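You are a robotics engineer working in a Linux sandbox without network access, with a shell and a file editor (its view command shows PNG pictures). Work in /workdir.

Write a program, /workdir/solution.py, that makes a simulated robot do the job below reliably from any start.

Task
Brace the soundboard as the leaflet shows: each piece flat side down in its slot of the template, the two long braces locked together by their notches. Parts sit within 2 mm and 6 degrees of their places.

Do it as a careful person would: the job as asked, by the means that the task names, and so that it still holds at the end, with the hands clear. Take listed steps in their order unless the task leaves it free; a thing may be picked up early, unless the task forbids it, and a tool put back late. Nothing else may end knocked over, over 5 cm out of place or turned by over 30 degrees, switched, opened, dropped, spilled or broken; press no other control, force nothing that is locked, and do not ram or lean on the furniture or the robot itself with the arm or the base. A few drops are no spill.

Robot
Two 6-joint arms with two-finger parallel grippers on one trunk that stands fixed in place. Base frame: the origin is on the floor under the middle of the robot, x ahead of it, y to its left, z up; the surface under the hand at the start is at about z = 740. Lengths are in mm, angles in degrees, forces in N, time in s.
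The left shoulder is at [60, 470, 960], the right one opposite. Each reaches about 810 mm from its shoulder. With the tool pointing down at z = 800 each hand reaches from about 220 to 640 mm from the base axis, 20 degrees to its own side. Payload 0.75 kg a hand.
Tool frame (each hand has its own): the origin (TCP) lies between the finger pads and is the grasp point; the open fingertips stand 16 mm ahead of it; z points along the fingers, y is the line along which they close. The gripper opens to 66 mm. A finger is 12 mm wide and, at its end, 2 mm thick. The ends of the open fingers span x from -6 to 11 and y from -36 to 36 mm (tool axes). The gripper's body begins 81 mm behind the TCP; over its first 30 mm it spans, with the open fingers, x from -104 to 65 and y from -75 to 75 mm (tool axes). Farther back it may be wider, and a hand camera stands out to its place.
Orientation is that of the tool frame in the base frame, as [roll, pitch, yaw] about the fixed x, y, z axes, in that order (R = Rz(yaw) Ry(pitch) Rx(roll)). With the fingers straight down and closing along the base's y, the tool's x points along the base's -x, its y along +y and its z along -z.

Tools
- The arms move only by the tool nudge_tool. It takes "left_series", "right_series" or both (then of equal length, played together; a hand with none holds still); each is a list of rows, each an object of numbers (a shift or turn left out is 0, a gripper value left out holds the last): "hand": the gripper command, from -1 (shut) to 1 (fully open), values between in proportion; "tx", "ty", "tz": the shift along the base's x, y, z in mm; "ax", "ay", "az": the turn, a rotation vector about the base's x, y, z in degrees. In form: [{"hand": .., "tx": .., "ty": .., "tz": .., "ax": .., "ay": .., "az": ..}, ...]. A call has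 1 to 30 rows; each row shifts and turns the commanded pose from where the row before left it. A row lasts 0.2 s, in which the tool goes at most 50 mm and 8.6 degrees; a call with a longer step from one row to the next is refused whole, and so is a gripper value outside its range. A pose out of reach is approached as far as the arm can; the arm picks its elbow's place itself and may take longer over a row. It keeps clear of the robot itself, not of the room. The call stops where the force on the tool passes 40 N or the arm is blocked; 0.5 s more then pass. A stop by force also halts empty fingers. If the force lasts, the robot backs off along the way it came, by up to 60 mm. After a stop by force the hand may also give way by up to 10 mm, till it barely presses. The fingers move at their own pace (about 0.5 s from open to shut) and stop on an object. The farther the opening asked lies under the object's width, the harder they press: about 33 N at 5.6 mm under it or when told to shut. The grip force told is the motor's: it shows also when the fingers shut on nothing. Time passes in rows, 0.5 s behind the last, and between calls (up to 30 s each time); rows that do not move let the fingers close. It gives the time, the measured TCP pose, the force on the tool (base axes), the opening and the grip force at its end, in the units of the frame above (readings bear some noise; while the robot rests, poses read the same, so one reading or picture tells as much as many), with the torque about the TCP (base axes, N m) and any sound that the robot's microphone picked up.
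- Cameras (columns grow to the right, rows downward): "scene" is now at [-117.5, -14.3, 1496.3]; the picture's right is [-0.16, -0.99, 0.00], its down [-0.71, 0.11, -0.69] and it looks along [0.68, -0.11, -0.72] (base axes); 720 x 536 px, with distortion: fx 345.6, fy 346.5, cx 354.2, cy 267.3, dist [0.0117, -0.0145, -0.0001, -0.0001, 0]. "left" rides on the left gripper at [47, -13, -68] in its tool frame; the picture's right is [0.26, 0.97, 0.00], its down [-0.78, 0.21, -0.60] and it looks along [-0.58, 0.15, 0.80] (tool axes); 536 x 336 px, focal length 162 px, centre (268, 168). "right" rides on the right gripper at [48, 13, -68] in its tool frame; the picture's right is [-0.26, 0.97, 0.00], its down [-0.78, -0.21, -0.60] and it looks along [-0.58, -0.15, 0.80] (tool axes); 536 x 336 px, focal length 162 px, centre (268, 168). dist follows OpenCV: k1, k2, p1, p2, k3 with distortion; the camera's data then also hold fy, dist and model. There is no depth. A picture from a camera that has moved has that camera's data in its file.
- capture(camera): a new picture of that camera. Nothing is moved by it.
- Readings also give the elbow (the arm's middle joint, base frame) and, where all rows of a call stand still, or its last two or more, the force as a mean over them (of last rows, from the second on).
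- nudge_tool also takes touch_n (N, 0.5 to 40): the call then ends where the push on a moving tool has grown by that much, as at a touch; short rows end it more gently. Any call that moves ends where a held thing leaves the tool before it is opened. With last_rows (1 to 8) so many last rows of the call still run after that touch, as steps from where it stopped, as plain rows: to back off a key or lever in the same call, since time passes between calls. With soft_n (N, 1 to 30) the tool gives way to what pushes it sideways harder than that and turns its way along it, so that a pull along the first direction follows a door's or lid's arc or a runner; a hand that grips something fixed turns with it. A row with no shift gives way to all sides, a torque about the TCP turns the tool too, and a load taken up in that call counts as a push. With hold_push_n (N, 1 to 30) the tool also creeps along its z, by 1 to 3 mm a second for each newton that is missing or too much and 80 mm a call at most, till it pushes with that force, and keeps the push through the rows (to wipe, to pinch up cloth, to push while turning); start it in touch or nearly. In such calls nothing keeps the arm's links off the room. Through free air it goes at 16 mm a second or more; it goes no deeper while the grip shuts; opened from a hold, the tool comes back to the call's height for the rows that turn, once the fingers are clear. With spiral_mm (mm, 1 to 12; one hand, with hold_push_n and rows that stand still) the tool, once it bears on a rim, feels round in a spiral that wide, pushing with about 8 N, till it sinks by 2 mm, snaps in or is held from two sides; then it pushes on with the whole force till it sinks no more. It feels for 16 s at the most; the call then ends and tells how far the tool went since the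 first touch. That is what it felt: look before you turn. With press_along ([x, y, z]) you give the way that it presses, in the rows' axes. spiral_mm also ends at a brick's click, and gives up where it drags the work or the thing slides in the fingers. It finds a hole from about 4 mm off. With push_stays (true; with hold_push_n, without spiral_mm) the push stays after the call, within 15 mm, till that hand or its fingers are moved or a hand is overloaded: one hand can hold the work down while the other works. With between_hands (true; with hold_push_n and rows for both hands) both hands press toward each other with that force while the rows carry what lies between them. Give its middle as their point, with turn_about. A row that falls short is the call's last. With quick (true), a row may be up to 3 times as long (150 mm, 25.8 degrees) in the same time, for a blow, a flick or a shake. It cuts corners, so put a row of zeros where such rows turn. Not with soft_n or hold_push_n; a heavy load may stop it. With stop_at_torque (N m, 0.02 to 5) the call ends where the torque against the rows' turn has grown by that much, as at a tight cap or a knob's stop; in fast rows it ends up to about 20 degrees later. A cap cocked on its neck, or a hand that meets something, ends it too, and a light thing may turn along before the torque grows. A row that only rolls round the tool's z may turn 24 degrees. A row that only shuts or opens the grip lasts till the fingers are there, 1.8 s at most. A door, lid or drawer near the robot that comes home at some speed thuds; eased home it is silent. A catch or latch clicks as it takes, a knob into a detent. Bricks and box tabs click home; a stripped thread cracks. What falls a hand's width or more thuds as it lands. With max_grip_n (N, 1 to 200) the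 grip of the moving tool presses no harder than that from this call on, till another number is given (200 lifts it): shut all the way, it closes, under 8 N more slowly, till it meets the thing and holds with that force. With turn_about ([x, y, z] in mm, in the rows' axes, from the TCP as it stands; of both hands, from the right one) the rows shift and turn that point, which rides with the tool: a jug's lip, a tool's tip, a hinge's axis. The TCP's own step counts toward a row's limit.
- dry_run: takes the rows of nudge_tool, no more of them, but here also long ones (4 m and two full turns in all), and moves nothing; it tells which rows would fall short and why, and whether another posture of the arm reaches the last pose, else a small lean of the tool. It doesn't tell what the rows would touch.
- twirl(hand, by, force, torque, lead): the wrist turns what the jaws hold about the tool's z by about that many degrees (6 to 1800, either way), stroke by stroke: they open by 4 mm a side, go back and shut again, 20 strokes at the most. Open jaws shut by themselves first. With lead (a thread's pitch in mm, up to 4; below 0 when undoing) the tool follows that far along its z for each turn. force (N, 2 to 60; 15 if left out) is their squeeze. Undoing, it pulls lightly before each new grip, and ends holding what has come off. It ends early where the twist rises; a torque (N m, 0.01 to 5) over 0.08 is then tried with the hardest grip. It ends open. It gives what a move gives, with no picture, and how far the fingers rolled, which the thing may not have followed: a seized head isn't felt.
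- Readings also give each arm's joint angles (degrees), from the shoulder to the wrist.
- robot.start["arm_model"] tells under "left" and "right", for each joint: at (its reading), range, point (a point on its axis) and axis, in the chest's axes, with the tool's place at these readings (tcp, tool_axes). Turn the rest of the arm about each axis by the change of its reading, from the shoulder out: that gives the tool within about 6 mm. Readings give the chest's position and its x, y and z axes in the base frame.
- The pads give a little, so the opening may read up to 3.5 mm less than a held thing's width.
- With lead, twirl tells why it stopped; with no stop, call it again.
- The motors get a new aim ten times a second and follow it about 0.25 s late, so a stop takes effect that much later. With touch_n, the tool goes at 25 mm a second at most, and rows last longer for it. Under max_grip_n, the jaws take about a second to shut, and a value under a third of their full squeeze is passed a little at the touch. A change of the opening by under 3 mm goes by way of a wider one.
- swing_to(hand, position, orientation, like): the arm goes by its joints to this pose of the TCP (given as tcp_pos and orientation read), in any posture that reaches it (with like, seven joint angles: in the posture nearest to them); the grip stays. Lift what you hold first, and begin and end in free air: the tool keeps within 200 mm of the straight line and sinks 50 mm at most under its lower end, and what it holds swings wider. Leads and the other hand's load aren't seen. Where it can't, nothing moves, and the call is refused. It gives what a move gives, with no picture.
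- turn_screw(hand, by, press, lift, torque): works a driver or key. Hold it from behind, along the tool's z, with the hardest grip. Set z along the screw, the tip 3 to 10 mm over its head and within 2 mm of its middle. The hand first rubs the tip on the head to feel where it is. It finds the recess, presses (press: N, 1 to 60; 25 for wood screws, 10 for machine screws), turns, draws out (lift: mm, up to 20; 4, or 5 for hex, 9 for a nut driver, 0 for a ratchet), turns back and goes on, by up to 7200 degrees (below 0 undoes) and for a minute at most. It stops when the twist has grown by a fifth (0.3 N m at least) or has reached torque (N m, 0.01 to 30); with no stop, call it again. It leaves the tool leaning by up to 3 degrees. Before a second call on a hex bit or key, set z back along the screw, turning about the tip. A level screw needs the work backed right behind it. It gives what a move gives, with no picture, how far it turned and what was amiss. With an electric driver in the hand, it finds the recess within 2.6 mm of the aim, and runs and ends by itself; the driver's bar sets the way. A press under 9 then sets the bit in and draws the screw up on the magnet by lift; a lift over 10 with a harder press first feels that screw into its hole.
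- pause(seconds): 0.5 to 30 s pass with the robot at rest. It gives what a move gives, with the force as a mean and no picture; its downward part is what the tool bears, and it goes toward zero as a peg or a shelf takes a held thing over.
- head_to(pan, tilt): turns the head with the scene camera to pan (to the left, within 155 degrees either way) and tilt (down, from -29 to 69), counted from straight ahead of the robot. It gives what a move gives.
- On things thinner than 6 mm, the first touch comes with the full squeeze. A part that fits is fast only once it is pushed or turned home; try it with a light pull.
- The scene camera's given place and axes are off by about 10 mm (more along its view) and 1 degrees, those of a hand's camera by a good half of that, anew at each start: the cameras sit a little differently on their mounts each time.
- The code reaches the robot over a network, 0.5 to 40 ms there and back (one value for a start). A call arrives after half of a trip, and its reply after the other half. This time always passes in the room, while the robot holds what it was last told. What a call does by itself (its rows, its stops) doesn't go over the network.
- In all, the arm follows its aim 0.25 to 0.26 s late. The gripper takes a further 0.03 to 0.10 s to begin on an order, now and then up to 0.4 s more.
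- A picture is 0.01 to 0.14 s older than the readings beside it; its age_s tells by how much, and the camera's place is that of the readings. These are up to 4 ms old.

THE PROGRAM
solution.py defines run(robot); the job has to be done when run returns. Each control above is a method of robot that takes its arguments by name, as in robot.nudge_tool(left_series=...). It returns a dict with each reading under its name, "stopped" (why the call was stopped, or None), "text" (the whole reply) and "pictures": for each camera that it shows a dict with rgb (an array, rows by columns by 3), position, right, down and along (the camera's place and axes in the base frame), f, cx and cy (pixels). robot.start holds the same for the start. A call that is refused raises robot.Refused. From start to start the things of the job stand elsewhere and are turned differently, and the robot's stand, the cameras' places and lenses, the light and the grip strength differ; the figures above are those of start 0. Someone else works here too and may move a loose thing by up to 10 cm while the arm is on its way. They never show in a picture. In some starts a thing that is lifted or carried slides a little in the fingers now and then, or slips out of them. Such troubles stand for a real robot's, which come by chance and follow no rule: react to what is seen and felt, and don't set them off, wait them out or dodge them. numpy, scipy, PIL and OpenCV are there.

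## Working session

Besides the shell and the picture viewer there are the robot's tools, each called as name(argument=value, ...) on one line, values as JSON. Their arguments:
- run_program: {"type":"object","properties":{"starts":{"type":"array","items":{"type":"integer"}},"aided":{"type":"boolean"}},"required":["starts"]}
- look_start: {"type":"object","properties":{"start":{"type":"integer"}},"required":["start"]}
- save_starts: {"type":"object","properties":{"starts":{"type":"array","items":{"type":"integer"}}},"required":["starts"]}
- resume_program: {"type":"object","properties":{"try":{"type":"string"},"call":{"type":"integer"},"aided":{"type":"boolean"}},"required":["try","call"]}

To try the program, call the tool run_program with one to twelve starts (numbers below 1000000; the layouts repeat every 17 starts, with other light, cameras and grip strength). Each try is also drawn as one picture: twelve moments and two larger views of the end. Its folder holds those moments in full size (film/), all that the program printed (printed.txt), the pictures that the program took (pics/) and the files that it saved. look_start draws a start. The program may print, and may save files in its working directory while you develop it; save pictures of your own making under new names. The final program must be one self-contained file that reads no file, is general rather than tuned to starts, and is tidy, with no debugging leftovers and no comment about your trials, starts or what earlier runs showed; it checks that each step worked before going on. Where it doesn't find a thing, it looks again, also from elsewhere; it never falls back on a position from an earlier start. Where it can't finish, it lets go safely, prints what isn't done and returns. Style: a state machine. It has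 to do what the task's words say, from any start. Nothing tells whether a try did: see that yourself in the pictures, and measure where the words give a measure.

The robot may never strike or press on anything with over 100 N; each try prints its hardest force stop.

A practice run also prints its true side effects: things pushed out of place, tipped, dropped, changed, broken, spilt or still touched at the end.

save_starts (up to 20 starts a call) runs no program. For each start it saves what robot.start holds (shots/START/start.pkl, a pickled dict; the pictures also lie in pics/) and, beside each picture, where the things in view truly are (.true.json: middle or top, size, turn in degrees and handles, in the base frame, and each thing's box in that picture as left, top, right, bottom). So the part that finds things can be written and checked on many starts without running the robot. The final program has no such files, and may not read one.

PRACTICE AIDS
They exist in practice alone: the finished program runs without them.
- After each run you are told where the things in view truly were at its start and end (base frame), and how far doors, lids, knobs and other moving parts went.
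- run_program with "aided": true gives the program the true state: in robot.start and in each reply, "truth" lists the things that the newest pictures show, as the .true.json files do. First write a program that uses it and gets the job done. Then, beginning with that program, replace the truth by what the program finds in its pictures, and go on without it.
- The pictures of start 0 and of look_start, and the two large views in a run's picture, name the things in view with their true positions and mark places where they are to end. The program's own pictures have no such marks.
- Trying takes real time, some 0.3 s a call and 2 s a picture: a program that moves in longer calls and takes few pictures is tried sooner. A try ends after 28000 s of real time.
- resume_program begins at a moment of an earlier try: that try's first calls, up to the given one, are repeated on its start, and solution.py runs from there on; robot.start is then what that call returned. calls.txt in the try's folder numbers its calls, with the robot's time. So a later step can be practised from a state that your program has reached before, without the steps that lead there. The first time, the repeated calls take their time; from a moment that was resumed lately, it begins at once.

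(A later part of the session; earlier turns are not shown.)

```bash
cd /workdir && ls && wc -l src/*.py
```

```text
pics
runs
shots
solution.py
src
start0
tmp
   107 src/a_geo.py
    46 src/b_kin.py
   141 src/c_view.py
   208 src/d_template.py
    95 src/e_solid.py
   225 src/f_piece.py
   291 src/g_arm.py
   154 src/h_bench.py
   187 src/i_rig.py
   183 src/j_plan.py
   317 src/k_skill.py
   203 src/l_job.py
  2157 total
```

```bash
cd /workdir && cat src/k_skill.py
```

```text
# ----------------------------------------------------------------------------
# Finding out exactly how a piece lies
# ----------------------------------------------------------------------------

WIDER, DRAG = [0.25], [0.5]
LYING = spread_of(4, 4, 0.7, 1, 0.3, 4)
ANYHOW = spread_of(4, 4, 4, 8, 5, 5)
IN_HAND = spread_of(3, 0.4, 1.5, 0.8, 3, 0.5)
IN_SLOT = spread_of(2, 2, 2, 5, 2, 2)


class Lost(Trouble):
    """A piece isn't where it was thought to be."""

    def __init__(self, piece):
        super().__init__(f"the {piece.kind} isn't where it should be")


def measure(rig, piece, views, expected, spread):
    """The piece's pose by these views, searched for about the expected one."""
    shape, others = piece.shape, rig.neighbours(piece)
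    fit = Fit(shape, views, expected, expected, spread, others)
    for seed in range(2):
        if fit.share > 0.85:
            break
        start = settle(shape, views, expected, spread * (1 + 2 * seed), seed=seed)[0]
        fit = max(fit, Fit(shape, views, start, expected, spread, others), key=lambda each: each.worth)
    return fit


def sure(fit, piece):
    if fit.share < 0.55:
        raise Lost(piece)
    return fit


def another_view(rig, piece, spread, views):
    """These views and, where there is a place for it, one more from elsewhere."""
    arm = rig.nearest(piece.pose[:3, 3])
    rig.park(rig.other(arm))
    view = rig.view_of(arm, piece, spread, lambda camera: all(norm(camera.eye - other.eye) > 70 for other in views))
    return views + [view] if view else views


def credible(fit, ground):
    """Whether much of the outline shows in two views, round something of wood that is no mere label on the board."""
    shape, hits = fit.shape, sorted(map(len, fit.hits))
    underside = apply(fit.pose, shape.bulk[::2])
    return (fit.worth > 0.65 and hits[-2:][0] > 0.35 * len(shape.points) and shape.merit(fit.views, fit.pose[None])[0] > 0.3
            and np.median(underside[:, 2] - ground.floor[ground.cells(underside)]) > -3)


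def hunt(rig, piece, places):
    """Look closely for a piece over these places, however it may lie; whether it is there."""
    views = []
    for _ in range(3):
        views = another_view(rig, piece, ANYHOW, views)
    found = candidates(piece.shape, views + [rig.scene], places, stances(piece.kind), 4) if views else []
    fits = [fit for fit in (measure(rig, piece, views, pose, ANYHOW) for pose, _ in found) if credible(fit, rig.ground)]
    if fits:
        piece.pose, piece.views = max(fits, key=lambda fit: fit.worth).pose, views
    return bool(fits)


def from_the_side(piece, camera):
    x, y, z = apply(inverse(piece.pose), camera.eye)
    return abs(y) > max(0.6 * z, 1.2 * abs(x))


def examine(rig, piece):
    """Look closely at a piece that stands upright; of a long brace, find which way it lies."""
    arm, notch = rig.nearest(piece.pose[:3, 3]), piece.shape.notch
    rig.park(rig.other(arm))
    view = rig.view_of(arm, piece, LYING, lambda camera: not notch or from_the_side(piece, camera))
    if not view:
        raise Lost(piece)
    fits = [measure(rig, piece, [view], piece.pose @ turn("z", yaw), LYING) for yaw in ((0, 180) if notch else (0,))]
    fit = sure(max(fits, key=lambda each: each.worth), piece)
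    piece.pose, piece.views = fit.pose, [view]
    if notch and not any(other.told_apart for other in rig.pieces):
        tell_apart(rig, piece, arm, fit.views[0])


def tell_apart(rig, piece, arm, view):
    """See whether this long brace has its notch on top or below; the other one is of the other kind."""
    def shows_notch(camera):
        return from_the_side(piece, camera) and camera.sees(notch_pixels(camera, piece.pose)).all()

    if not shows_notch(view):
        view = rig.view_of(arm, piece, LYING, shows_notch)
        if not view:
            raise Trouble("the notch can't be looked at")
        view = sure(measure(rig, piece, [view], piece.pose, spread_of(*[0.01] * 6)), piece).views[0]
    above, below = notch_contrasts(view, piece.pose)
    for other in rig.pieces:
        if other.shape.notch:
            other.kind = "notched long brace" if (above > below) == (other is piece) else "lapped long brace"
            other.told_apart = True


def inspect(rig, arm, second_view=lambda spread: None):
    """Measure how the piece lies in the hand, by the hand's own camera and a second view."""
    piece, own = arm.load, rig.look(arm)
    arm.adopt(own)
    expected = piece.pose = arm.pose @ arm.hold
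    fit = measure(rig, piece, [own], expected, IN_HAND)
    view = second_view(fit.spread)
    if view:
        fit = measure(rig, piece, [own, view], expected, IN_HAND)
    arm.adopt(sure(fit, piece).views[0])
    piece.pose, arm.hold = fit.pose, inverse(arm.pose) @ fit.pose


def seated(rig, piece, goal, views, most_roll):
    """Whether a piece lies flat on the floor of its slot; more views are taken till that is clear."""
    for more in (2, 1, 0):
        fit = measure(rig, piece, views, goal, IN_SLOT)
        along, across, heights, roll = misfit(piece.shape, fit.pose, goal)
        debug_check(piece, fit, goal, max(along, across), heights)
        clear = fit.share > 0.55 and (piece.shape.blur(fit.spread) < 0.75 or not more)
        if clear and max(along, across) < 1.8 and heights[-1] < 1.4 and roll < most_roll:
            piece.pose = goal
            return True
        if more:
            views = another_view(rig, piece, fit.spread if fit.share > 0.55 else IN_SLOT, views)
    piece.pose, piece.views = sure(fit, piece).pose, views
    return False


# ----------------------------------------------------------------------------
# Handling a piece
# ----------------------------------------------------------------------------

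def come_over(rig, piece, arm, tool):
    """Bring a hand over its place on a piece, and measure the piece again with that hand's own camera."""
    rig.park(rig.other(arm))
    rig.travel(arm, raised(piece.pose @ tool, 30))
    spread = ANYHOW if piece.views[1:] else LYING
    fit = sure(measure(rig, piece, piece.views + [rig.look(arm)], piece.pose, spread), piece)
    if len(fit.hits[-1]) < 0.5 * fit.shown[-1]:
        raise Lost(piece)
    arm.adopt(fit.views[-1])
    piece.pose, piece.views = fit.pose, []


def take(rig, piece, move):
    grip, arm = move.grip, move.grip.arm
    come_over(rig, piece, arm, move.approach.tool)
    tool, relief = piece.pose @ move.approach.tool, rig.relief(piece)
    arm.set_fingers(move.approach.opening)
    sunk = max(-relief.over(relief.known, apply(tool, finger_points(move.approach.opening))).min(), 0)
    arm.glide(raised(tool, 16), within=1.5)
    arm.glide(raised(tool, sunk), pace=4, within=0.9 if grip.shallow else 1.3, tries=3)
    if sunk:
        arm.press([(tool, NO_FORCE, 3), (tool, 1.5 * DOWN, 2)])
    debug("grasp", rig, arm, tool)
    if arm.astray(tool)[2] > sunk + (1.6 if grip.shallow else 3):
        raise Trouble(f"something keeps the fingers off the {piece.kind}")
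    arm.set_fingers(0)
    arm.span = grip.span
    if not arm.grips():
        raise Trouble(f"the fingers missed the {piece.kind}")
    seen = offset(move.approach.tool, inverse(piece.pose) @ arm.pose)
    arm.load, arm.hold = piece, inverse(grip.pose @ twist(seen * [1, 0, 1, 0, 1, 0]))
    arm.rise(15)


def let_go(arm, pose, lean=0.0):
    """Open the fingers on a piece that will come to rest at this pose, and withdraw; they leave one that leans more room."""
    arm.ease()
    debug("eased", arm.rig, arm, pose)
    arm.set_fingers(arm.span + LEAVING_GAP + abs(lean) * WIDER[0])
    debug("opened", arm.rig, arm, pose)
    arm.load.pose, arm.load = pose, None
    if lean:
        arm.glide(arm.pose @ shift(z=-12), pace=2)
    arm.rise(22)
    arm.set_fingers(FULLY_OPEN)


def set_down(rig, arm, pose):
    tool = pose @ inverse(arm.hold)
    rig.park(rig.other(arm))
    rig.travel(arm, raised(tool, 14))
    arm.adopt(rig.look(arm))
    arm.glide(raised(tool, 6), pace=3, within=1.5)
    arm.press([(tool, NO_FORCE, 7), (tool, 2.5 * DOWN, 4)])
    debug("down", rig, arm, pose)
    let_go(arm, pose)


def press_home(rig, piece, goal, arm, touch):
    """Bear on a piece that is nearly in its slot with the shut fingertips, and draw it the rest of the way."""
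    come_over(rig, piece, arm, touch.tool)
    tool = piece.pose @ touch.tool
    step = (apply(goal, touch.spot) - apply(piece.pose, touch.spot)) * [1, 1, 0]
    if abs(misfit(piece.shape, piece.pose, goal)[3]) > 5 and not piece.shape.thin:
        step -= (1 - DRAG[0]) * (step @ goal[:3, 1]) * goal[:3, 1] + (step @ goal[:3, 0]) * goal[:3, 0]
    arm.set_fingers(0)
    arm.glide(raised(tool, 5), pace=4, within=1)
    arm.press([(tool, NO_FORCE, 6), (tool, 2.5 * DOWN, 3)])
    debug("touch", rig, arm, tool)
    if norm(step) > 0.6:
        arm.slide(tool, arm.astray(tool) * [1, 1, 0] + step + 0.8 * unit(step), unit(step), 2.5 * DOWN)
    arm.press([(arm.pushing[0], 7 * DOWN, 4)])
    debug("drawn", rig, arm, tool)
    arm.ease()
    arm.rise(22)
    arm.set_fingers(FULLY_OPEN)


class Insertion:
    """Dips a corner of a piece into its slot, slides it into the slot's corner, and lays the piece flat."""

    def __init__(self, rig, move, attempt):
        self.rig, self.arm, self.goal, self.last_lean = rig, move.grip.arm, move.goal, move.lean
        self.shape = self.arm.load.shape
        relief = rig.relief()
        rooms = {way: self.room(way, relief) for way in dips(self.shape, inverse(self.arm.hold), move.lean)}
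        ways = [way for way in rooms if rooms[way] > 2] or [way for way in rooms if rooms[way] > -3]
        if not ways:
            raise Trouble(f"the {self.arm.load.kind} can't be put in from this grip")
        pointing = 0 if self.shape.thin else (self.goal @ inverse(self.arm.hold))[:3, 2] @ self.goal[:3, 0]
        ways.sort(key=lambda way: -min(rooms[way], 25) - 40 * pointing * np.sign(way[1]))
        self.lean, self.pitch = ways[attempt % len(ways)]
        self.along, self.across = np.copysign(1, self.pitch) * self.goal[:3, 0], -np.sign(self.lean) * self.goal[:3, 1]
        self.arm.goal = self.goal  # debug

    def room(self, way, relief):
        """The room that this way of dipping leaves the joints; less where the fingers come close to other pieces."""
        low, high = self.tool(*way, (1, 1), 1), self.tool(*way, (2, 2), 13)
        close = relief.over(relief.known, apply(low, finger_points(self.arm.opening + 3))).min() < -0.5
        return min(self.arm.solve(low)[1], self.arm.solve(high)[1], 1 if close else np.inf)

    def tool(self, lean, pitch, inward=(0, 0), height=0.0):
        """The tool's pose with the piece tipped, and that far from touching the slot's end and its side."""
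        end, side = inward + SLOT_DEPTH * np.tan(np.abs([pitch, lean]) * DEG) - SLOT_PLAY
        at = shift(-np.sign(pitch) * end, np.sign(lean) * side, height)
        return self.goal @ at @ tipped(self.shape, lean, pitch) @ inverse(self.arm.hold)

    def land(self, inward, rim, floor, weight):
        """Measure the piece above the rim, lower it, and slide it to the side. Gives the pose and force that hold it there."""
        rig, arm = self.rig, self.arm
        rig.park(rig.other(arm))
        rig.travel(arm, self.tool(self.lean, self.pitch, inward, rim + 7))
        inspect(rig, arm, lambda spread: rig.view_of(rig.other(arm), arm.load, spread))
        arm.glide(self.tool(self.lean, self.pitch, inward, rim + 3), pace=3, within=0.8)
        debug("hover", rig, arm, self.goal)
        down, step = self.tool(self.lean, self.pitch, inward, floor), inward[1] * self.across
        arm.press([(down, NO_FORCE, int(rim - floor) + 5), (down, weight * DOWN, 3)])
        debug("landed", rig, arm, self.goal)
        return arm.slid(down, step), arm.slide(down, step + 0.2 * self.across, self.across, weight * DOWN)

    def lay_thin(self):
        """Lead one end into the slot's end. The piece then turns flat between the fingers as they come down."""
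        arm, force = self.arm, self.land((4, 2.5), SLOT_DEPTH, 0.3, 2)[1]
        level = self.tool(0, self.pitch, (4, 0))
        arm.press([(level, force + 1.5 * self.across, 6)])
        force = arm.slide(level, 4.2 * self.along, self.along, force)
        if not arm.grips():
            raise Trouble(f"the {arm.load.kind} has turned over in the fingers")
        tool = self.tool(0, self.pitch, (THIN_DIP * np.tan(abs(self.pitch) * DEG / 2), 0))
        tool = raised(tool, FLOOR_Z + SLOT_DEPTH - apply(tool, finger_points(arm.opening))[:, 2].min())
        force = force + 2 * DOWN + 2 * self.along
        arm.press([(tool, force, 9), (tool, force + 2 * DOWN, 3)])
        debug("flat", self.rig, arm, tool @ arm.hold)

    def into_corner(self):
        arm, (beside_wall, force) = self.arm, self.land((3, 1.8), SLOT_DEPTH, 0.3, 3)
        force = arm.slide(beside_wall, 3.2 * self.along, self.along, force)
        flat = self.tool(self.last_lean and self.lean, 0)
        if self.last_lean:
            arm.press([(flat, force + 2 * DOWN, 8), (flat, 4 * DOWN + (force @ self.across + 1) * self.across, 3)])
        else:
            arm.press([(flat, force + 2 * DOWN + self.along + 1.5 * self.across, 8), (flat, 6 * DOWN, 3)])
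        debug("flat", self.rig, arm, self.goal)

    def over_notch(self):
        """Lead the lapped brace into the other's notch, feel along till its own takes, and work it down."""
        arm, (beside_wall, force) = self.arm, self.land((0, 1.2), 2 * NOTCH_DEPTH, 2, 2)

        def sunk():
            return arm.astray(beside_wall)[2] < 2.7

        for along in (0, 1.2, -1.2, 2.4, -2.4, 0):
            if not sunk():
                way = np.sign(along - arm.astray(beside_wall) @ self.along) * self.along
                arm.slide(beside_wall, along * self.along, way, force, sunk)
        if not sunk():
            raise Trouble("the notches don't meet")
        flat = self.tool(0, 0)
        arm.press([(flat, 5 * DOWN + 1.5 * self.across, 8)]
                  + [(flat, 6 * DOWN + along * self.along, 3) for along in (2.5, -2.5, 1.5, 0)])
        debug("flat", self.rig, arm, self.goal)

    def is_in(self):
        """Whether the low edge is seen inside the slot, so that the piece may be let go."""
        rig, arm = self.rig, self.arm
        inspect(rig, arm, lambda spread: rig.look(rig.other(arm)))
        debug("seen", rig, arm, self.goal)
        along, across, heights, _ = misfit(self.shape, arm.load.pose, self.goal)
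        if self.last_lean:
            return heights[0] < 1.4 and heights[1] < 2.2 and along < 2.2 and across < 1.8 + abs(self.last_lean) / 25
        return heights[-1] < 2 and across < 1.8 and along < 3.5

    def run(self):
        """Whether the piece may be let go."""
        if self.shape.thin:
            self.lay_thin()
        elif self.shape.notch == "down":
            self.over_notch()
        else:
            self.into_corner()
            return self.is_in()
        return True
```

```bash
cd /workdir && cat src/l_job.py
```

```text
# ----------------------------------------------------------------------------
# The job, as a state machine: each state does one step and names the next
# ----------------------------------------------------------------------------

MOST_EFFORT = 16
MOST_ATTEMPTS = 4
MOST_PRESSES = 2
MOST_MENDS = 4


class Job:
    def __init__(self, robot):
        self.rig = Rig(robot)
        self.piece = self.move = self.touching = self.goal = None
        self.effort = self.attempts = self.presses = self.mends = 0
        self.shunned, self.lost = [], []

    def run(self):
        state = self.prepare
        while state:
            try:
                state = state()
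            except (Trouble, np.linalg.LinAlgError) as trouble:
                print(f"Setback: {trouble}")
                self.effort += 1
                if isinstance(trouble, Lost) and self.piece in self.rig.standing():
                    self.forget(self.piece)
                state = self.recover if self.effort < MOST_EFFORT + 6 else None
        print("Not done: " + ", ".join(self.open_slots()) if self.open_slots() else "All pieces are in their slots.")

    def open_slots(self):
        return [name for name in SLOTS if all(piece.slot != name for piece in self.rig.pieces)]

    def forget(self, piece):
        self.rig.pieces.remove(piece)
        self.lost.append(piece)

    def unexplained(self):
        places = self.rig.ground.places()
        for piece in self.rig.pieces:
            places = beside(piece, places)
        return places

    def missing(self):
        kinds = Counter(kind for kind, *_ in SLOTS.values()) - Counter(piece.kind for piece in self.rig.pieces)
        return list(kinds.elements())

    def take_stock(self):
        self.rig.pieces += [piece for piece in survey(self.rig.scene, self.missing(), self.unexplained())
                            if all(norm((piece.pose - other.pose)[:2, 3]) > 12 for other in self.lost)]

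    # The states

    def prepare(self):
        rig = self.rig
        if not rig.look_over_bench():
            raise Trouble("the template doesn't show")
        self.take_stock()
        for arm in rig.arms:
            rig.calibrate(arm)
        return self.survey

    def survey(self):
        self.piece = None
        self.rig.look_over_bench()
        self.take_stock()
        return self.choose if self.open_slots() else self.review

    def choose(self):
        """Of the pieces for the next slot, one that has been moved already, or else the handiest."""
        rig, slot = self.rig, self.open_slots()[0]
        pieces = [piece for piece in rig.pieces if piece.kind == SLOTS[slot][0] and not piece.slot]
        if not pieces or (SLOTS[slot][0] in self.missing() and any(piece.handled for piece in self.lost)):
            return self.search
        pieces = [piece for piece in pieces if piece.handled] or pieces
        self.piece = min(pieces, key=lambda piece: Planner(rig, piece, slot).best()[0]) if pieces[1:] else pieces[0]
        return self.examine

    def search(self):
        kind, found = SLOTS[self.open_slots()[0]][0], list(heaps(self.unexplained()))
        if self.lost:
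            found.sort(key=lambda places: np.linalg.norm(places - self.lost[-1].pose[:3, 3], axis=1).min())
        for places in found:
            piece = Piece(kind, shift(*places.mean(0)))
            if hunt(self.rig, piece, places):
                self.rig.pieces.append(piece)
                self.piece, piece.handled = piece, any(lost.handled for lost in self.lost)
                self.lost = [lost for lost in self.lost if not lost.handled]
                return self.plan if piece.shape.thin else self.examine
        self.effort += 3
        raise Trouble(f"the {kind} isn't to be found")

    def examine(self):
        rig, piece = self.rig, self.piece
        if not piece.shape.thin:
            examine(rig, piece)
        elif not hunt(rig, piece, rig.ground.about(piece.pose[:3, 3], 28)):
            raise Lost(piece)
        return self.plan if piece.kind == SLOTS[self.open_slots()[0]][0] else self.choose

    def plan(self):
        self.effort += 1
        if self.effort > MOST_EFFORT:
            return self.finish
        planner = Planner(self.rig, self.piece, self.open_slots()[0], self.shunned)
        self.touching, self.move = planner.touching(), planner.best()[1]
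        if self.touching and (self.presses < MOST_PRESSES or not self.move):
            return self.press
        if not self.move:
            self.forget(self.piece)
            raise Trouble(f"no hand can bring the {self.piece.kind} to its slot")
        return self.take

    def press(self):
        self.presses += 1
        self.goal = self.touching[0]
        press_home(self.rig, self.piece, *self.touching)
        return self.check

    def take(self):
        self.shunned.append(self.move.grip)
        take(self.rig, self.piece, self.move)
        self.shunned.pop()
        self.piece.handled, self.goal = True, self.move.goal
        self.attempts = self.presses = 0
        return self.insert if self.move.slot else self.set_down

    def set_down(self):
        set_down(self.rig, self.move.grip.arm, self.move.goal)
        return self.survey

    def insert(self):
        self.attempts += 1
        if not Insertion(self.rig, self.move, self.attempts - 1).run():
            raise Trouble(f"the {self.piece.kind} didn't go in")
        let_go(self.move.grip.arm, self.move.goal, self.move.lean)
        return self.check

    def check(self):
        rig, piece = self.rig, self.piece
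        if not seated(rig, piece, self.goal, [rig.look(arm) for arm in rig.arms], 5.5 if self.presses else 3.5):
            print(f"Setback: the {piece.kind} isn't seated")
            return self.plan
        piece.slot, troubled = self.open_slots()[0], self.effort > 4
        self.effort, self.presses, self.shunned, self.lost = 0, 0, [], []
        return self.review if troubled else self.survey

    def review(self):
        """Make sure that nothing has been knocked out of its slot."""
        rig = self.rig
        views = [view for arm in rig.arms for view in rig.tour(arm, OVERVIEWS)]
        for self.piece in [piece for slot in SLOTS for piece in rig.pieces if piece.slot == slot]:
            piece, slot = self.piece, self.piece.slot
            piece.slot = None
            if not seated(rig, piece, piece.pose, views, 5.5):
                print(f"Setback: the {piece.kind} has left its slot")
                self.mends += 1
                return self.plan if self.mends <= MOST_MENDS else self.finish
            piece.slot = slot
        return self.survey if self.open_slots() else self.finish

    def recover(self):
        """Lift the hands off the work, and go on from what they hold."""
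        rig = self.rig
        for arm in rig.arms:
            if arm.load and not arm.grips():
                arm.load.pose = arm.pose @ arm.hold
                self.forget(arm.load)
                arm.load = None
            if not arm.load and arm.opening < 5:
                arm.set_fingers(8)
            if arm.pose[2, 3] < FLOOR_Z + 45:
                arm.rise(22)
            if not arm.load:
                arm.set_fingers(FULLY_OPEN)
        if any(arm.load for arm in rig.arms):
            again = self.move.slot and self.attempts < MOST_ATTEMPTS and self.effort < MOST_EFFORT
            return self.insert if again else self.put_aside
        if self.effort > MOST_EFFORT:
            return self.finish
        return self.survey if all(arm.fingertips for arm in rig.arms) else self.prepare

    def put_aside(self):
        """Set down a piece that doesn't go in from this grip; at worst, right where it is."""
        rig, arm = self.rig, self.move.grip.arm
        self.shunned.append(self.move.grip)
        move = Planner(rig, self.piece, self.open_slots()[0], self.shunned).aside(self.move) if self.move.slot else None
        if not move:
            pose, relief = arm.pose @ arm.hold, rig.relief()
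            pose = flat_pose(*pose[:3, 3], yaw_of(pose))
            move = self.move._replace(slot=None, goal=raised(pose, -relief.over(relief.known, apply(pose, self.piece.shape.bulk)).min()))
        self.move = move
        return self.set_down

    def finish(self):
        self.effort = max(self.effort, MOST_EFFORT + 1)
        for arm in self.rig.arms:
            self.rig.park(arm)
        return None


def run(robot):
    Job(robot).run()
```

```bash
cd /workdir && cat src/g_arm.py src/j_plan.py
```

```text
# ----------------------------------------------------------------------------
# An arm. Its readings are off by a shift of its base, a turn of each joint and
# a slip of the camera's mount; these are learnt from views of the template.
# ----------------------------------------------------------------------------

ERROR_SIZE = np.r_[10, 10, 4, [3] * 6, [4] * 3, [0.6] * 3]
MODEL_SPREAD = spread_of(0.6, 0.6, 0.6, 0.17, 0.17, 0.17)
# A joint gives to a torque (N m a degree), and its friction (degrees) grows with the weight on it
STIFFNESS = np.array([1.4, 3.5, 3.5, 0.8, 1.2, 0.2])
FRICTION = np.array([0.28, 0.15, 0.28, 0.12, 0.13, 0.3])
ROW_SHIFT, ROW_TURN, MOST_ROWS = 45.0, 8.0, 30
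SLIDING_FORCES = (1.5, 2.5, 3.5, 4.5, 6, 7.5, 9, 11)
FULLY_OPEN = 66.0
DOWN, NO_FORCE = np.array([0, 0, -1.0]), np.zeros(3)


class Trouble(Exception):
    """A step didn't work."""


class Arm:
    def __init__(self, rig, side):
        self.rig, self.side = rig, side
        self.error, self.doubt = np.zeros(15), np.diag(ERROR_SIZE ** 2)
        self.sightings, self.fingertips = [], None
        self.correction = np.eye(4)
        self.load = self.hold = self.span = None
        self.trims, self.ways, self.pushing = np.zeros((2, 6)), np.zeros(6), None
        self.command = self.read_pose

    def reading(self, name):
        return self.rig.reading[f"{self.side}_{name}"]

    @property
    def opening(self):
        return self.reading("opening")

    @property
    def read_pose(self):
        rotation = Rotation.from_euler("xyz", self.reading("orientation"), degrees=True).as_matrix()
        return frame(rotation, self.reading("tcp_pos"))

    @property
    def q(self):
        rounded, exact = np.delete(self.reading("joint angles"), 2), joints_for(self.side, self.read_pose)
        return exact if exact is not None and abs(exact - rounded).max() < 1 else rounded

    def tool_at(self, q, error=None):
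        error = self.error if error is None else error
        return shift(*error[:3]) @ forward(self.side, q + error[3:9])

    def mount(self, error=None):
        return MOUNT[self.side] @ twist((self.error if error is None else error)[9:])

    def camera_at(self, q, error=None):
        return self.tool_at(q, error) @ self.mount(error)

    @property
    def pose(self):
        """Where the tool truly is."""
        return self.correction @ self.tool_at(self.q)

    def solve(self, pose):
        """The readings with which the tool truly stands at this pose, and the room that this leaves the joints."""
        q = joints_for(self.side, shift(*-self.error[:3]) @ inverse(self.correction) @ pose)
        if q is None:
            return None, -np.inf
        q = q - self.error[3:9]
        return q, min(2 * (JOINT_MAX[1] - q[1]), 0.5 * (JOINT_MAX[5] - 8 - abs(q[5])), 100 - abs(q[0]),
                      q[2] - 20, 160 - q[2], 75 - abs(q[3]), q[4] - 12, 122 - q[4])

    def joints(self, pose, margin=0.0):
        q, room = self.solve(pose)
        return q if room > margin else None

    def lifted(self, q, height):
        """The readings with the tool that much higher; a stretched arm draws in for it."""
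        pose = forward(self.side, q)
        wrist = pose[:3, 3] - HAND * pose[:3, 2] - shoulder(self.side)
        reach = max(norm(wrist), 585.0)
        inward = min(1.0, np.sqrt(max(reach ** 2 - (wrist[2] + height) ** 2, 0)) / norm(wrist[:2])) - 1
        return joints_for(self.side, shift(*inward * wrist[:2], height) @ pose)

    def camera_spread(self):
        q = self.q
        camera = self.camera_at(q)
        slope = jacobian(lambda error: offset(camera, self.camera_at(q, error)), self.error)[1]
        return 2 * (slope @ self.doubt @ slope.T + MODEL_SPREAD)

    def learn(self, view):
        """Take a view that the template has located into the model of the arm's errors."""
        if (np.sqrt(np.diag(view.spread)) < [0.7, 0.7, 0.7, 0.2, 0.2, 0.2]).all():
            weights = np.linalg.cholesky(np.linalg.inv(view.spread + MODEL_SPREAD)).T
            apart = [sighting for sighting in self.sightings if abs(sighting[0] - view.q).max() > 4]
            self.sightings = apart + [(view.q, view.pose, weights)]
            self.refit()

    def refit(self):
        def misses(error):
            parts = [weights @ offset(seen, self.camera_at(q, error)) for q, seen, weights in self.sightings]
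            if self.fingertips:
                view, points, pixels, normals = self.fingertips
                parts.append(((view.project(points, self.mount(error)) - pixels) * normals).sum(1) / 0.6)
            return np.concatenate(parts)

        prior = np.diag(ERROR_SIZE ** -2.0)
        for rounds in range(3 if len(self.sightings) < 8 else 1):
            value, slope = jacobian(misses, self.error)
            weight = 1 / (1 + (value / 3) ** 2) if rounds or len(self.sightings) >= 8 else np.ones(len(value))
            self.doubt = np.linalg.inv((slope.T * weight) @ slope + prior)
            self.error = self.error - self.doubt @ (slope.T @ (weight * value) + prior @ self.error)

    def find_fingertips(self, views):
        """Learn the camera's mount from the fingertips, which stand still while the background changes."""
        view = copy.copy(views[0])
        view.rgb = np.percentile([each.rgb for each in views], 80, axis=0).astype(np.float32)
        for reach in (8, 5, 3, 2):
            view.pose = self.mount()
            edges = fingertip_edges(view, self.opening, reach)
            if edges:
                self.fingertips = (view, *edges)
                self.refit()

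    def adopt(self, view):
        """Trust this view of the arm's own camera over the model, while the arm stays near."""
        self.correction = view.pose @ inverse(self.camera_at(view.q))

    def parts(self):
        pose = self.pose
        return ([apply(pose, part) for part in finger_parts(self.opening) + body_parts(self.side)]
                + [part + self.error[:3] for part in arm_parts(self.side, self.q + self.error[3:9])])

    def grips(self):
        return abs(self.opening - self.span + 1.2) < 2.8

    def points(self):
        """Points all over the hand and its load, in the tool's frame."""
        points = np.vstack([finger_points(self.opening), body_points(self.side)])
        return np.vstack([points, apply(self.hold, self.load.shape.bulk)]) if self.load else points

    def solid(self):
        """Points all over the hand and the arm, to keep away from."""
        limbs = [filled(part, (12, 4, 4)) for part in self.parts()[-2:]]
        return cKDTree(np.vstack([apply(self.pose, self.points()), *limbs]))

    # Moving

    def lead(self, q, ways):
        """How far the joints' aims must lie from these readings, to reach them going these ways."""
        top, elbow, wrist, tool = (link[:3, 3] for link in links(self.side, q))
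        out, weight = turn("z", SIDE[self.side] * q[0])[:3, 0], 0.8 * wrist + 0.2 * tool
        sag = np.array([0, (weight - top) @ out / 392, (weight - elbow) @ out / 520, 0, (tool - wrist) @ out / 700, 0])
        return ways * (FRICTION + 0.55 * abs(sag)) - sag + (self.trims * [ways < 0, ways > 0]).sum(0)

    def loaded(self, q, force):
        """How far the joints' aims must lead for the fingertips to push with this force."""
        slope = jacobian(lambda angles: apply(forward(self.side, angles), FINGERTIP), q)[1]
        return slope.T @ force / 1000 / DEG / STIFFNESS

    def aimed(self, aim):
        return forward(self.side, np.clip(aim, JOINT_MIN + [0, 0, 10, 0, 0, 0.5], JOINT_MAX - 0.2))

    def swing(self, q):
        """Go by the joints to these readings; this also fixes the commanded pose anew."""
        self.ways, self.pushing = np.sign(q - self.q) * (abs(q - self.q) > 0.03), None
        aim = q + self.lead(q, self.ways)
        command = self.aimed(aim)
        stopped = self.rig.call("swing_to", hand=self.side, position=command[:3, 3].tolist(),
                                orientation=Rotation.from_matrix(command[:3, :3]).as_euler("xyz", True).tolist(),
                                like=np.insert(aim, 2, 0).tolist())
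        self.command = self.read_pose if stopped else command
        if stopped:
            raise Trouble(f"the {self.side} arm {stopped}")

    def play(self, commands):
        """Command these poses row by row."""
        rows, last = [], self.command
        for command in commands:
            step = difference(last, command)
            count = int(np.ceil(max(norm(step[:3]) / ROW_SHIFT, norm(step[3:]) / ROW_TURN, 1)))
            rows += [dict(zip(("tx", "ty", "tz", "ax", "ay", "az"), map(float, step / count)))] * count
            last = command
        for done in range(0, len(rows), MOST_ROWS):
            stopped = self.rig.call("nudge_tool", **{f"{self.side}_series": rows[done:done + MOST_ROWS]})
            if stopped:
                self.swing(self.q)
                raise Trouble(f"the {self.side} arm {stopped}")
        self.command = last

    def follow(self, path, forces=None):
        """Go on from the first of these readings; with forces, the shoulder bears down unless the path clearly rises."""
        commands = []
        for i in range(1, len(path)):
            ahead = path[min(i + 2, len(path) - 1)] - path[max(i - 2, 0)]
            self.ways = np.where(abs(ahead) > 0.03, np.sign(ahead), self.ways)
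            if forces and ahead[1] > -0.6:
                self.ways[1] = 1
            push = self.loaded(path[i], forces[i]) if forces else 0
            commands.append(self.aimed(path[i] + self.lead(path[i], self.ways) + push))
        self.play(commands + commands[-1:])

    def move(self, path):
        self.ways, self.pushing = np.zeros(6), None
        self.follow([self.q, *path])
        if abs(path[-1] - self.q).max() > 2:
            self.swing(path[-1])

    def line(self, pose, pace):
        """Joint readings along the straight way to a pose, pace mm to a row."""
        start = self.pose
        step = difference(start, pose)
        count = int(np.ceil(max(norm(step[:3]), 3 * norm(step[3:])) / pace)) + 1
        path = [self.joints(moved(start, step * part), -6) for part in eased(count)]
        if any(q is None for q in path):
            raise Trouble(f"the {self.side} arm can't reach there")
        return path

    def glide(self, pose, pace=8.0, within=None, tries=5):
        """Go straight to a pose; with within, correct till the fingertips are that near."""
        path = self.line(pose, pace)
        self.move(path)
        for _ in range(tries if within else 0):
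            miss = difference(self.pose @ shift(*FINGERTIP), pose @ shift(*FINGERTIP))
            if norm(miss[:3]) < within and norm(miss[3:]) < 0.5 * within:
                break
            self.swing(path[-1])
            self.trims = np.clip(self.trims + 0.3 * (path[-1] - self.q) * [self.ways < 0, self.ways > 0], -0.25, 0.25)

    def rise(self, height):
        self.move([self.lifted(self.q, height * part) for part in eased(int(height / 3.5) + 1)])

    def press(self, stations):
        """Go through stations of (pose, force, rows) in touch with the work, pushing with those forces."""
        pose, force = self.pushing or (self.pose, NO_FORCE)
        path, forces = [self.joints(pose, -20)], [force]
        self.ways = self.ways * bool(self.pushing)
        for next_pose, next_force, rows in stations:
            for part in np.arange(1, rows + 1) / rows:
                path.append(self.joints(moved(pose, part * difference(pose, next_pose)), -6))
                forces.append(force + part * (next_force - force))
            pose, force = next_pose, np.asarray(next_force, float)
        if any(q is None for q in path):
            raise Trouble(f"the {self.side} arm can't reach there")
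        self.follow(path, forces)
        self.pushing = pose, force

    def slid(self, tool, step):
        """The pose with the fingertips a step aside. The wrist, which has the least friction, takes them in or out."""
        wrist = apply(tool, (0, 0, -HAND))
        out, lever = unit((wrist - shoulder(self.side)) * [1, 1, 0]), apply(tool, FINGERTIP) - wrist
        outward = (step @ out) * out
        rise = -(outward @ lever) / lever[2]
        swivel = twist(np.r_[wrist, np.cross(lever, outward - rise * DOWN) / (lever @ lever) / DEG]) @ shift(*-wrist)
        return shift(*step - outward + max(rise, 0) * DOWN) @ swivel @ tool

    def slide(self, tool, step, way, force, done=lambda: False):
        """Push on one way, harder and harder, till the fingertips are a step from their place at a pose or meet a wall
        about there. Gives the force that keeps them there."""
        for more in SLIDING_FORCES:
            self.press([(self.slid(tool, step), force + more * way, 3 if more > 2 else 5)])
            if (step - self.astray(tool)) @ way < 0.2 * more - 0.3 or done():
                break
        debug("slid %.1f" % more, self.rig, self, getattr(self, "goal", tool) if self.load else tool)
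        return force + np.clip(more - 3.5, 0, 4) * way

    def ease(self):
        """Stop pushing, but for a light bearing down; friction keeps the joints where they are."""
        self.ways, self.pushing = np.zeros(6), None
        self.follow([self.q] * 2, [DOWN] * 2)

    def astray(self, tool):
        """How far the fingertips are from their place at this pose."""
        return apply(self.pose, FINGERTIP) - apply(tool, FINGERTIP)

    def set_fingers(self, opening):
        row = {"hand": float(np.clip(2 * opening / FULLY_OPEN - 1, -1, 1))}
        self.rig.call("nudge_tool", **{f"{self.side}_series": [row, {"tx": 0}, {"tx": 0}]})


def eased(count):
    """The shares of a way after each of so many rows, slow at both ends."""
    time = np.arange(1, count + 1) / count
    return time - 0.8 * np.sin(2 * np.pi * time) / (2 * np.pi)


def tool_pose(tip, heading, pitch=0.0, lean=0.0):
    """The tool with its fingertips at tip. Its camera looks toward heading, where pitch turns the fingers too;
    lean turns them to the left of that."""
    return flat_pose(*tip, heading) @ turn("x", lean) @ turn("y", -pitch) @ POINTING_DOWN @ shift(*-FINGERTIP)


# ----------------------------------------------------------------------------
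# Choosing a hand and a grip. What one grip can't carry to its slot is set down
# on the way, where either hand can take it again.
# ----------------------------------------------------------------------------

TAKING_GAP, NARROW_GAP, LEAVING_GAP = 13.0, 8.0, 5.0
DIP, THIN_DIP = 3.0, 12.0
RELAY_COST = 3.0
# Where the arm can't reach with a small piece upright, it lets it go leaning, and the piece falls back by itself
LAST_LEANS = (0, 13.5, 17, 20, 23, 26, 29, 32)

# The tool's pose in the piece's frame before the fingers close, their opening, and their lean against the piece
Approach = namedtuple("Approach", "tool opening lean")
# The slot is None for a stop on the way; the goal is the piece's pose there, and lean is left when it is let go
Move = namedtuple("Move", "grip approach slot goal lean")
# A spot on a piece's top, and the tool's pose with its shut fingertips there, both in the piece's frame
Touch = namedtuple("Touch", "spot tool")


class Grip:
    """How a hand holds a piece, by its sides or by its ends: the tool's pose in the piece's frame."""

    def __init__(self, arm, shape, along, heading, pitch, shunned):
        self.arm, self.shape, self.along, self.heading, self.pitch = arm, shape, along, heading, pitch
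        self.by_ends = heading % 180 > 0
        self.span, self.shallow = shape.length if self.by_ends else shape.width, shape.thin or self.by_ends
        self.tip = np.array([along, 3 * np.sin(heading * DEG), (1.2 if self.shallow else 5.5) + 5 * abs(np.sin(pitch * DEG))])
        self.pose = tool_pose(self.tip, heading, pitch)
        handy = 0.5 * shape.length if shape.thin else 0.2 * shape.length - 3.5
        self.cost = ((pitch - 8) / 28) ** 2 + (along / handy) ** 2 + 2 * self.by_ends
        self.cost += sum(1 + (other.pitch == pitch) for other in shunned if other.arm is arm and abs(other.along - along) < 11)

    def approach(self, skew, lean, gap):
        """A piece may be taken askew: the closing fingers bring it into line."""
        deeper = shift(z=-self.shape.thin * self.span / 2 * abs(np.tan(lean * DEG)))
        tool = deeper @ shift(*self.tip) @ turn("z", skew) @ turn("x", lean) @ shift(*-self.tip) @ self.pose
        return Approach(tool, round((self.span + 17 * abs(np.sin(skew * DEG))) / np.cos(skew * DEG) + gap), lean)


def tipped(shape, lean=0.0, pitch=0.0):
    """A piece tipped onto the edge or the corner that the two turns bring down."""
    corner = np.array([np.sign(pitch) * shape.length / 2, -np.sign(lean) * shape.width / 2, 0])
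    return shift(*corner) @ turn("x", lean) @ turn("y", pitch) @ shift(*-corner)


def misfit(shape, pose, goal):
    """How far a piece's lower corners are off their places along and across, their heights, lowest first, and its roll."""
    corners, local = shape.corners[::2], inverse(goal) @ pose
    miss = apply(local, corners) - corners
    return *abs(miss[:, :2]).max(0), np.sort(miss[:, 2]), abs(np.arcsin(local[2, 1])) / DEG


def dips(shape, tool, last_lean):
    """The leans and pitches that bring one corner of a held piece down first."""
    lean = 8.0 if shape.notch == "down" else np.arctan((2.0 if shape.thin else 1.3) / (shape.width - 1.6)) / DEG
    leans = [np.sign(last_lean) * max(lean, abs(last_lean))] if last_lean else [lean, -lean]
    if shape.thin:
        levers = [(end, shape.length / 2 - end * apply(tool, FINGERTIP)[0]) for end in (1, -1)]
        pitches = [end * np.arcsin(THIN_DIP / lever) / DEG for end, lever in levers if lever > 0.33 * shape.length]
    else:
        pitches = [0] if shape.notch == "down" else np.array([DIP, -DIP]) / shape.length / DEG
    return [(lean, pitch) for lean in leans for pitch in pitches]


class Planner:
    """Finds the cheapest next move of a piece toward a slot; shunned are grips that have failed."""

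    def __init__(self, rig, piece, slot, shunned=()):
        self.rig, self.piece, self.slot = rig, piece, slot
        self.shape = shape = piece.shape
        self.relief = rig.relief(piece)
        alongs = ((-40, -20, 0) if shape.notch else (-8, 0, 8) if shape.small
                  else (-30, -20, -10, 0, 10, 20, 30) if shape.thin else (-24, -12, 0, 12, 24))
        self.grips = [Grip(arm, shape, along, heading, pitch, shunned) for arm in rig.arms for along in alongs
                      for heading in (0, 180) for pitch in (-24, -12, 0, 10, 20, 28, 35, 41, 46, 50)]
        self.grips += [Grip(arm, shape, 0, heading, pitch, shunned) for arm in rig.arms if shape.small
                       for heading in (90, 270) for pitch in (20, 28, 35, 41)]
        self.goals = [rig.template.slot(slot) @ turn("z", yaw) for yaw in ((0,) if shape.notch else (0, 180))]
        self.ends = {grip: self.inserting(grip) for grip in self.grips}

    def awkwardness(self, arm, tool, opening, slack=0.5):
        """The cost of a pose of the tool; the fingertips may be planned into what is known by the slack."""
        room, relief = arm.solve(tool)[1], self.relief
        if room < 1:
            return np.inf
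        fingers, wider = (apply(tool, finger_points(opening + more)) for more in (0, 6))
        over_body = relief.over(relief.near, apply(tool, body_points(arm.side))).min()
        if relief.over(relief.known, fingers).min() < -slack or over_body < 5:
            return np.inf
        crowded = (relief.over(relief.likely, fingers) < -0.5).sum() + 0.5 * (relief.over(relief.likely, wider) < -0.5).sum()
        return 6 / room + 8 / over_body + (0.08 if self.shape.thin else 0.02) * crowded

    def taking(self, grip, pose, square=False):
        """The least cost of taking the piece at a pose, and the approach for it."""
        shape, roll = self.shape, np.arcsin(pose[2, 1]) / DEG
        square, slotted = square or grip.shallow, FLOOR_Z - 1.5 < pose[2, 3] < FLOOR_Z + SLOT_DEPTH - 0.5 or abs(roll) > 8
        skews = (0, -15, 15, -30, 30, -45, 45) if shape.small and not (square or slotted) else (0,)
        leans = (0,) if square else (0, -10, 10, -18, 18, -25, 25, -31, 31)
        if shape.thin and abs(roll) > 25:
            leans = (-0.45 * roll, -0.6 * roll)
        best = np.inf, None
        for cost, skew, lean, gap in sorted(((skew / 25) ** 2 + (lean / 10) ** 2 + extra, skew, lean, gap) for skew in skews
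                                            for lean in leans for gap, extra in ((TAKING_GAP, 0), (NARROW_GAP, 2))):
            if cost < best[0]:
                approach = grip.approach(skew, lean, gap)
                slack = (shape.height - 2.2 if shape.thin else 0.5) + 0.15 * abs(lean)
                cost += self.awkwardness(grip.arm, pose @ approach.tool, approach.opening, slack)
                best = min(best, (cost, approach), key=first)
        return best

    def inserting(self, grip):
        """The least cost of putting the piece in its slot, the goal, and the lean that it takes."""
        shape, best = self.shape, (np.inf, None, 0)
        for lean in () if grip.by_ends else np.outer(LAST_LEANS, (1, -1)).flat if shape.small else (0,):
            for goal in self.goals:
                for way in dips(shape, grip.pose, 0) if shape.thin else [(lean, 0)]:
                    cost = (max(abs(lean) - 9, 0) / 6) ** 2 + (way[1] / 20) ** 2
                    if cost < best[0]:
                        cost += self.awkwardness(grip.arm, goal @ tipped(shape, *way) @ grip.pose, grip.span + LEAVING_GAP)
                        best = min(best, (cost, goal, lean), key=first)
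        return best

    def resting_places(self):
        """Poses on the bench before the board, or on the template, where the piece would lie flat."""
        shape, ground = self.shape, self.rig.ground
        for x in range(-200, 121, 40):
            for y in (-190, -120, -90, -60):
                for yaw in range(0, 360 if shape.notch else 180, 45):
                    pose = self.rig.template.pose @ flat_pose(x, y, 0, yaw)
                    cells = ground.cells(apply(pose, shape.bulk * (1 + 5 / shape.high)))
                    heights = self.relief.likely[cells] - SLOT_DEPTH * ground.slots[cells]
                    top = heights.max()
                    if (top in (BENCH_Z, FLOOR_Z + SLOT_DEPTH) and ground.bench[cells].all()
                            and (heights == top).mean() > (0.75 if shape.thin else 0.99)):
                        yield raised(pose, top - FLOOR_Z)

    def stops(self, takes):
        """The moves to a resting place with one of these (cost, grip, approach), and their costs as far as the slot."""
        onward = [grip for grip in self.grips if self.ends[grip][0] < np.inf]
        for place in self.resting_places():
            rest = min((grip.cost + self.ends[grip][0] + self.taking(grip, place, True)[0] for grip in onward), default=np.inf)
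            for cost, grip, approach in takes if rest < np.inf else []:
                cost += RELAY_COST + rest + self.awkwardness(grip.arm, place @ grip.pose, grip.span + LEAVING_GAP)
                yield cost, Move(grip, approach, None, place, 0)

    def best(self):
        """The cost and the move, or None for it."""
        takes, moves = [], [(np.inf, None)]
        for grip in self.grips:
            cost, approach = self.taking(grip, self.piece.pose)
            if cost < np.inf:
                cost += grip.cost
                takes.append((cost, grip, approach))
                if not (self.shape.thin and approach.lean):
                    moves.append((cost + self.ends[grip][0], Move(grip, approach, self.slot, *self.ends[grip][1:])))
        if min(map(first, moves)) > RELAY_COST + min(map(first, takes), default=np.inf):
            moves += self.stops(takes)
        return min(moves, key=first)

    def touching(self):
        """For a piece that is nearly in its slot: its goal, a hand and a touch to press it home with; else None."""
        shape, pose, ways = self.shape, self.piece.pose, [(np.inf, None)]
        goal = min(self.goals, key=lambda goal: misfit(shape, pose, goal)[0])
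        along, across, heights, roll = misfit(shape, pose, goal)
        if along > 6 or across > 4.5 or heights[0] > 4 or roll > 40:
            return None
        x = 0.2 * shape.length * np.clip(pose[2, 0] * shape.length / 2, -1, 1)
        if shape.notch:
            x = NOTCH_AT if shape.notch == "down" else x * (abs(x - NOTCH_AT) > 14)
        spot = np.array([x, 0, shape.top(x)])
        for arm in self.rig.arms:
            bearing = np.arctan2(*(apply(pose, spot) - shoulder(arm.side))[1::-1]) / DEG
            for pitch in (10, 18, 26, 34, 42):
                tool = tool_pose(apply(pose, spot), bearing, pitch) @ shift(-TIP_HALF_WIDTH)
                cost = (pitch / 20) ** 2 + self.awkwardness(arm, tool, 0)
                ways.append((cost, (goal, arm, Touch(spot, inverse(pose) @ tool))))
        return min(ways, key=first)[1]

    def aside(self, move):
        """The move that sets the piece down from the grip in which it is held, or None."""
        return min([(np.inf, None), *self.stops([(0, move.grip, move.approach)])], key=first)[1]
```

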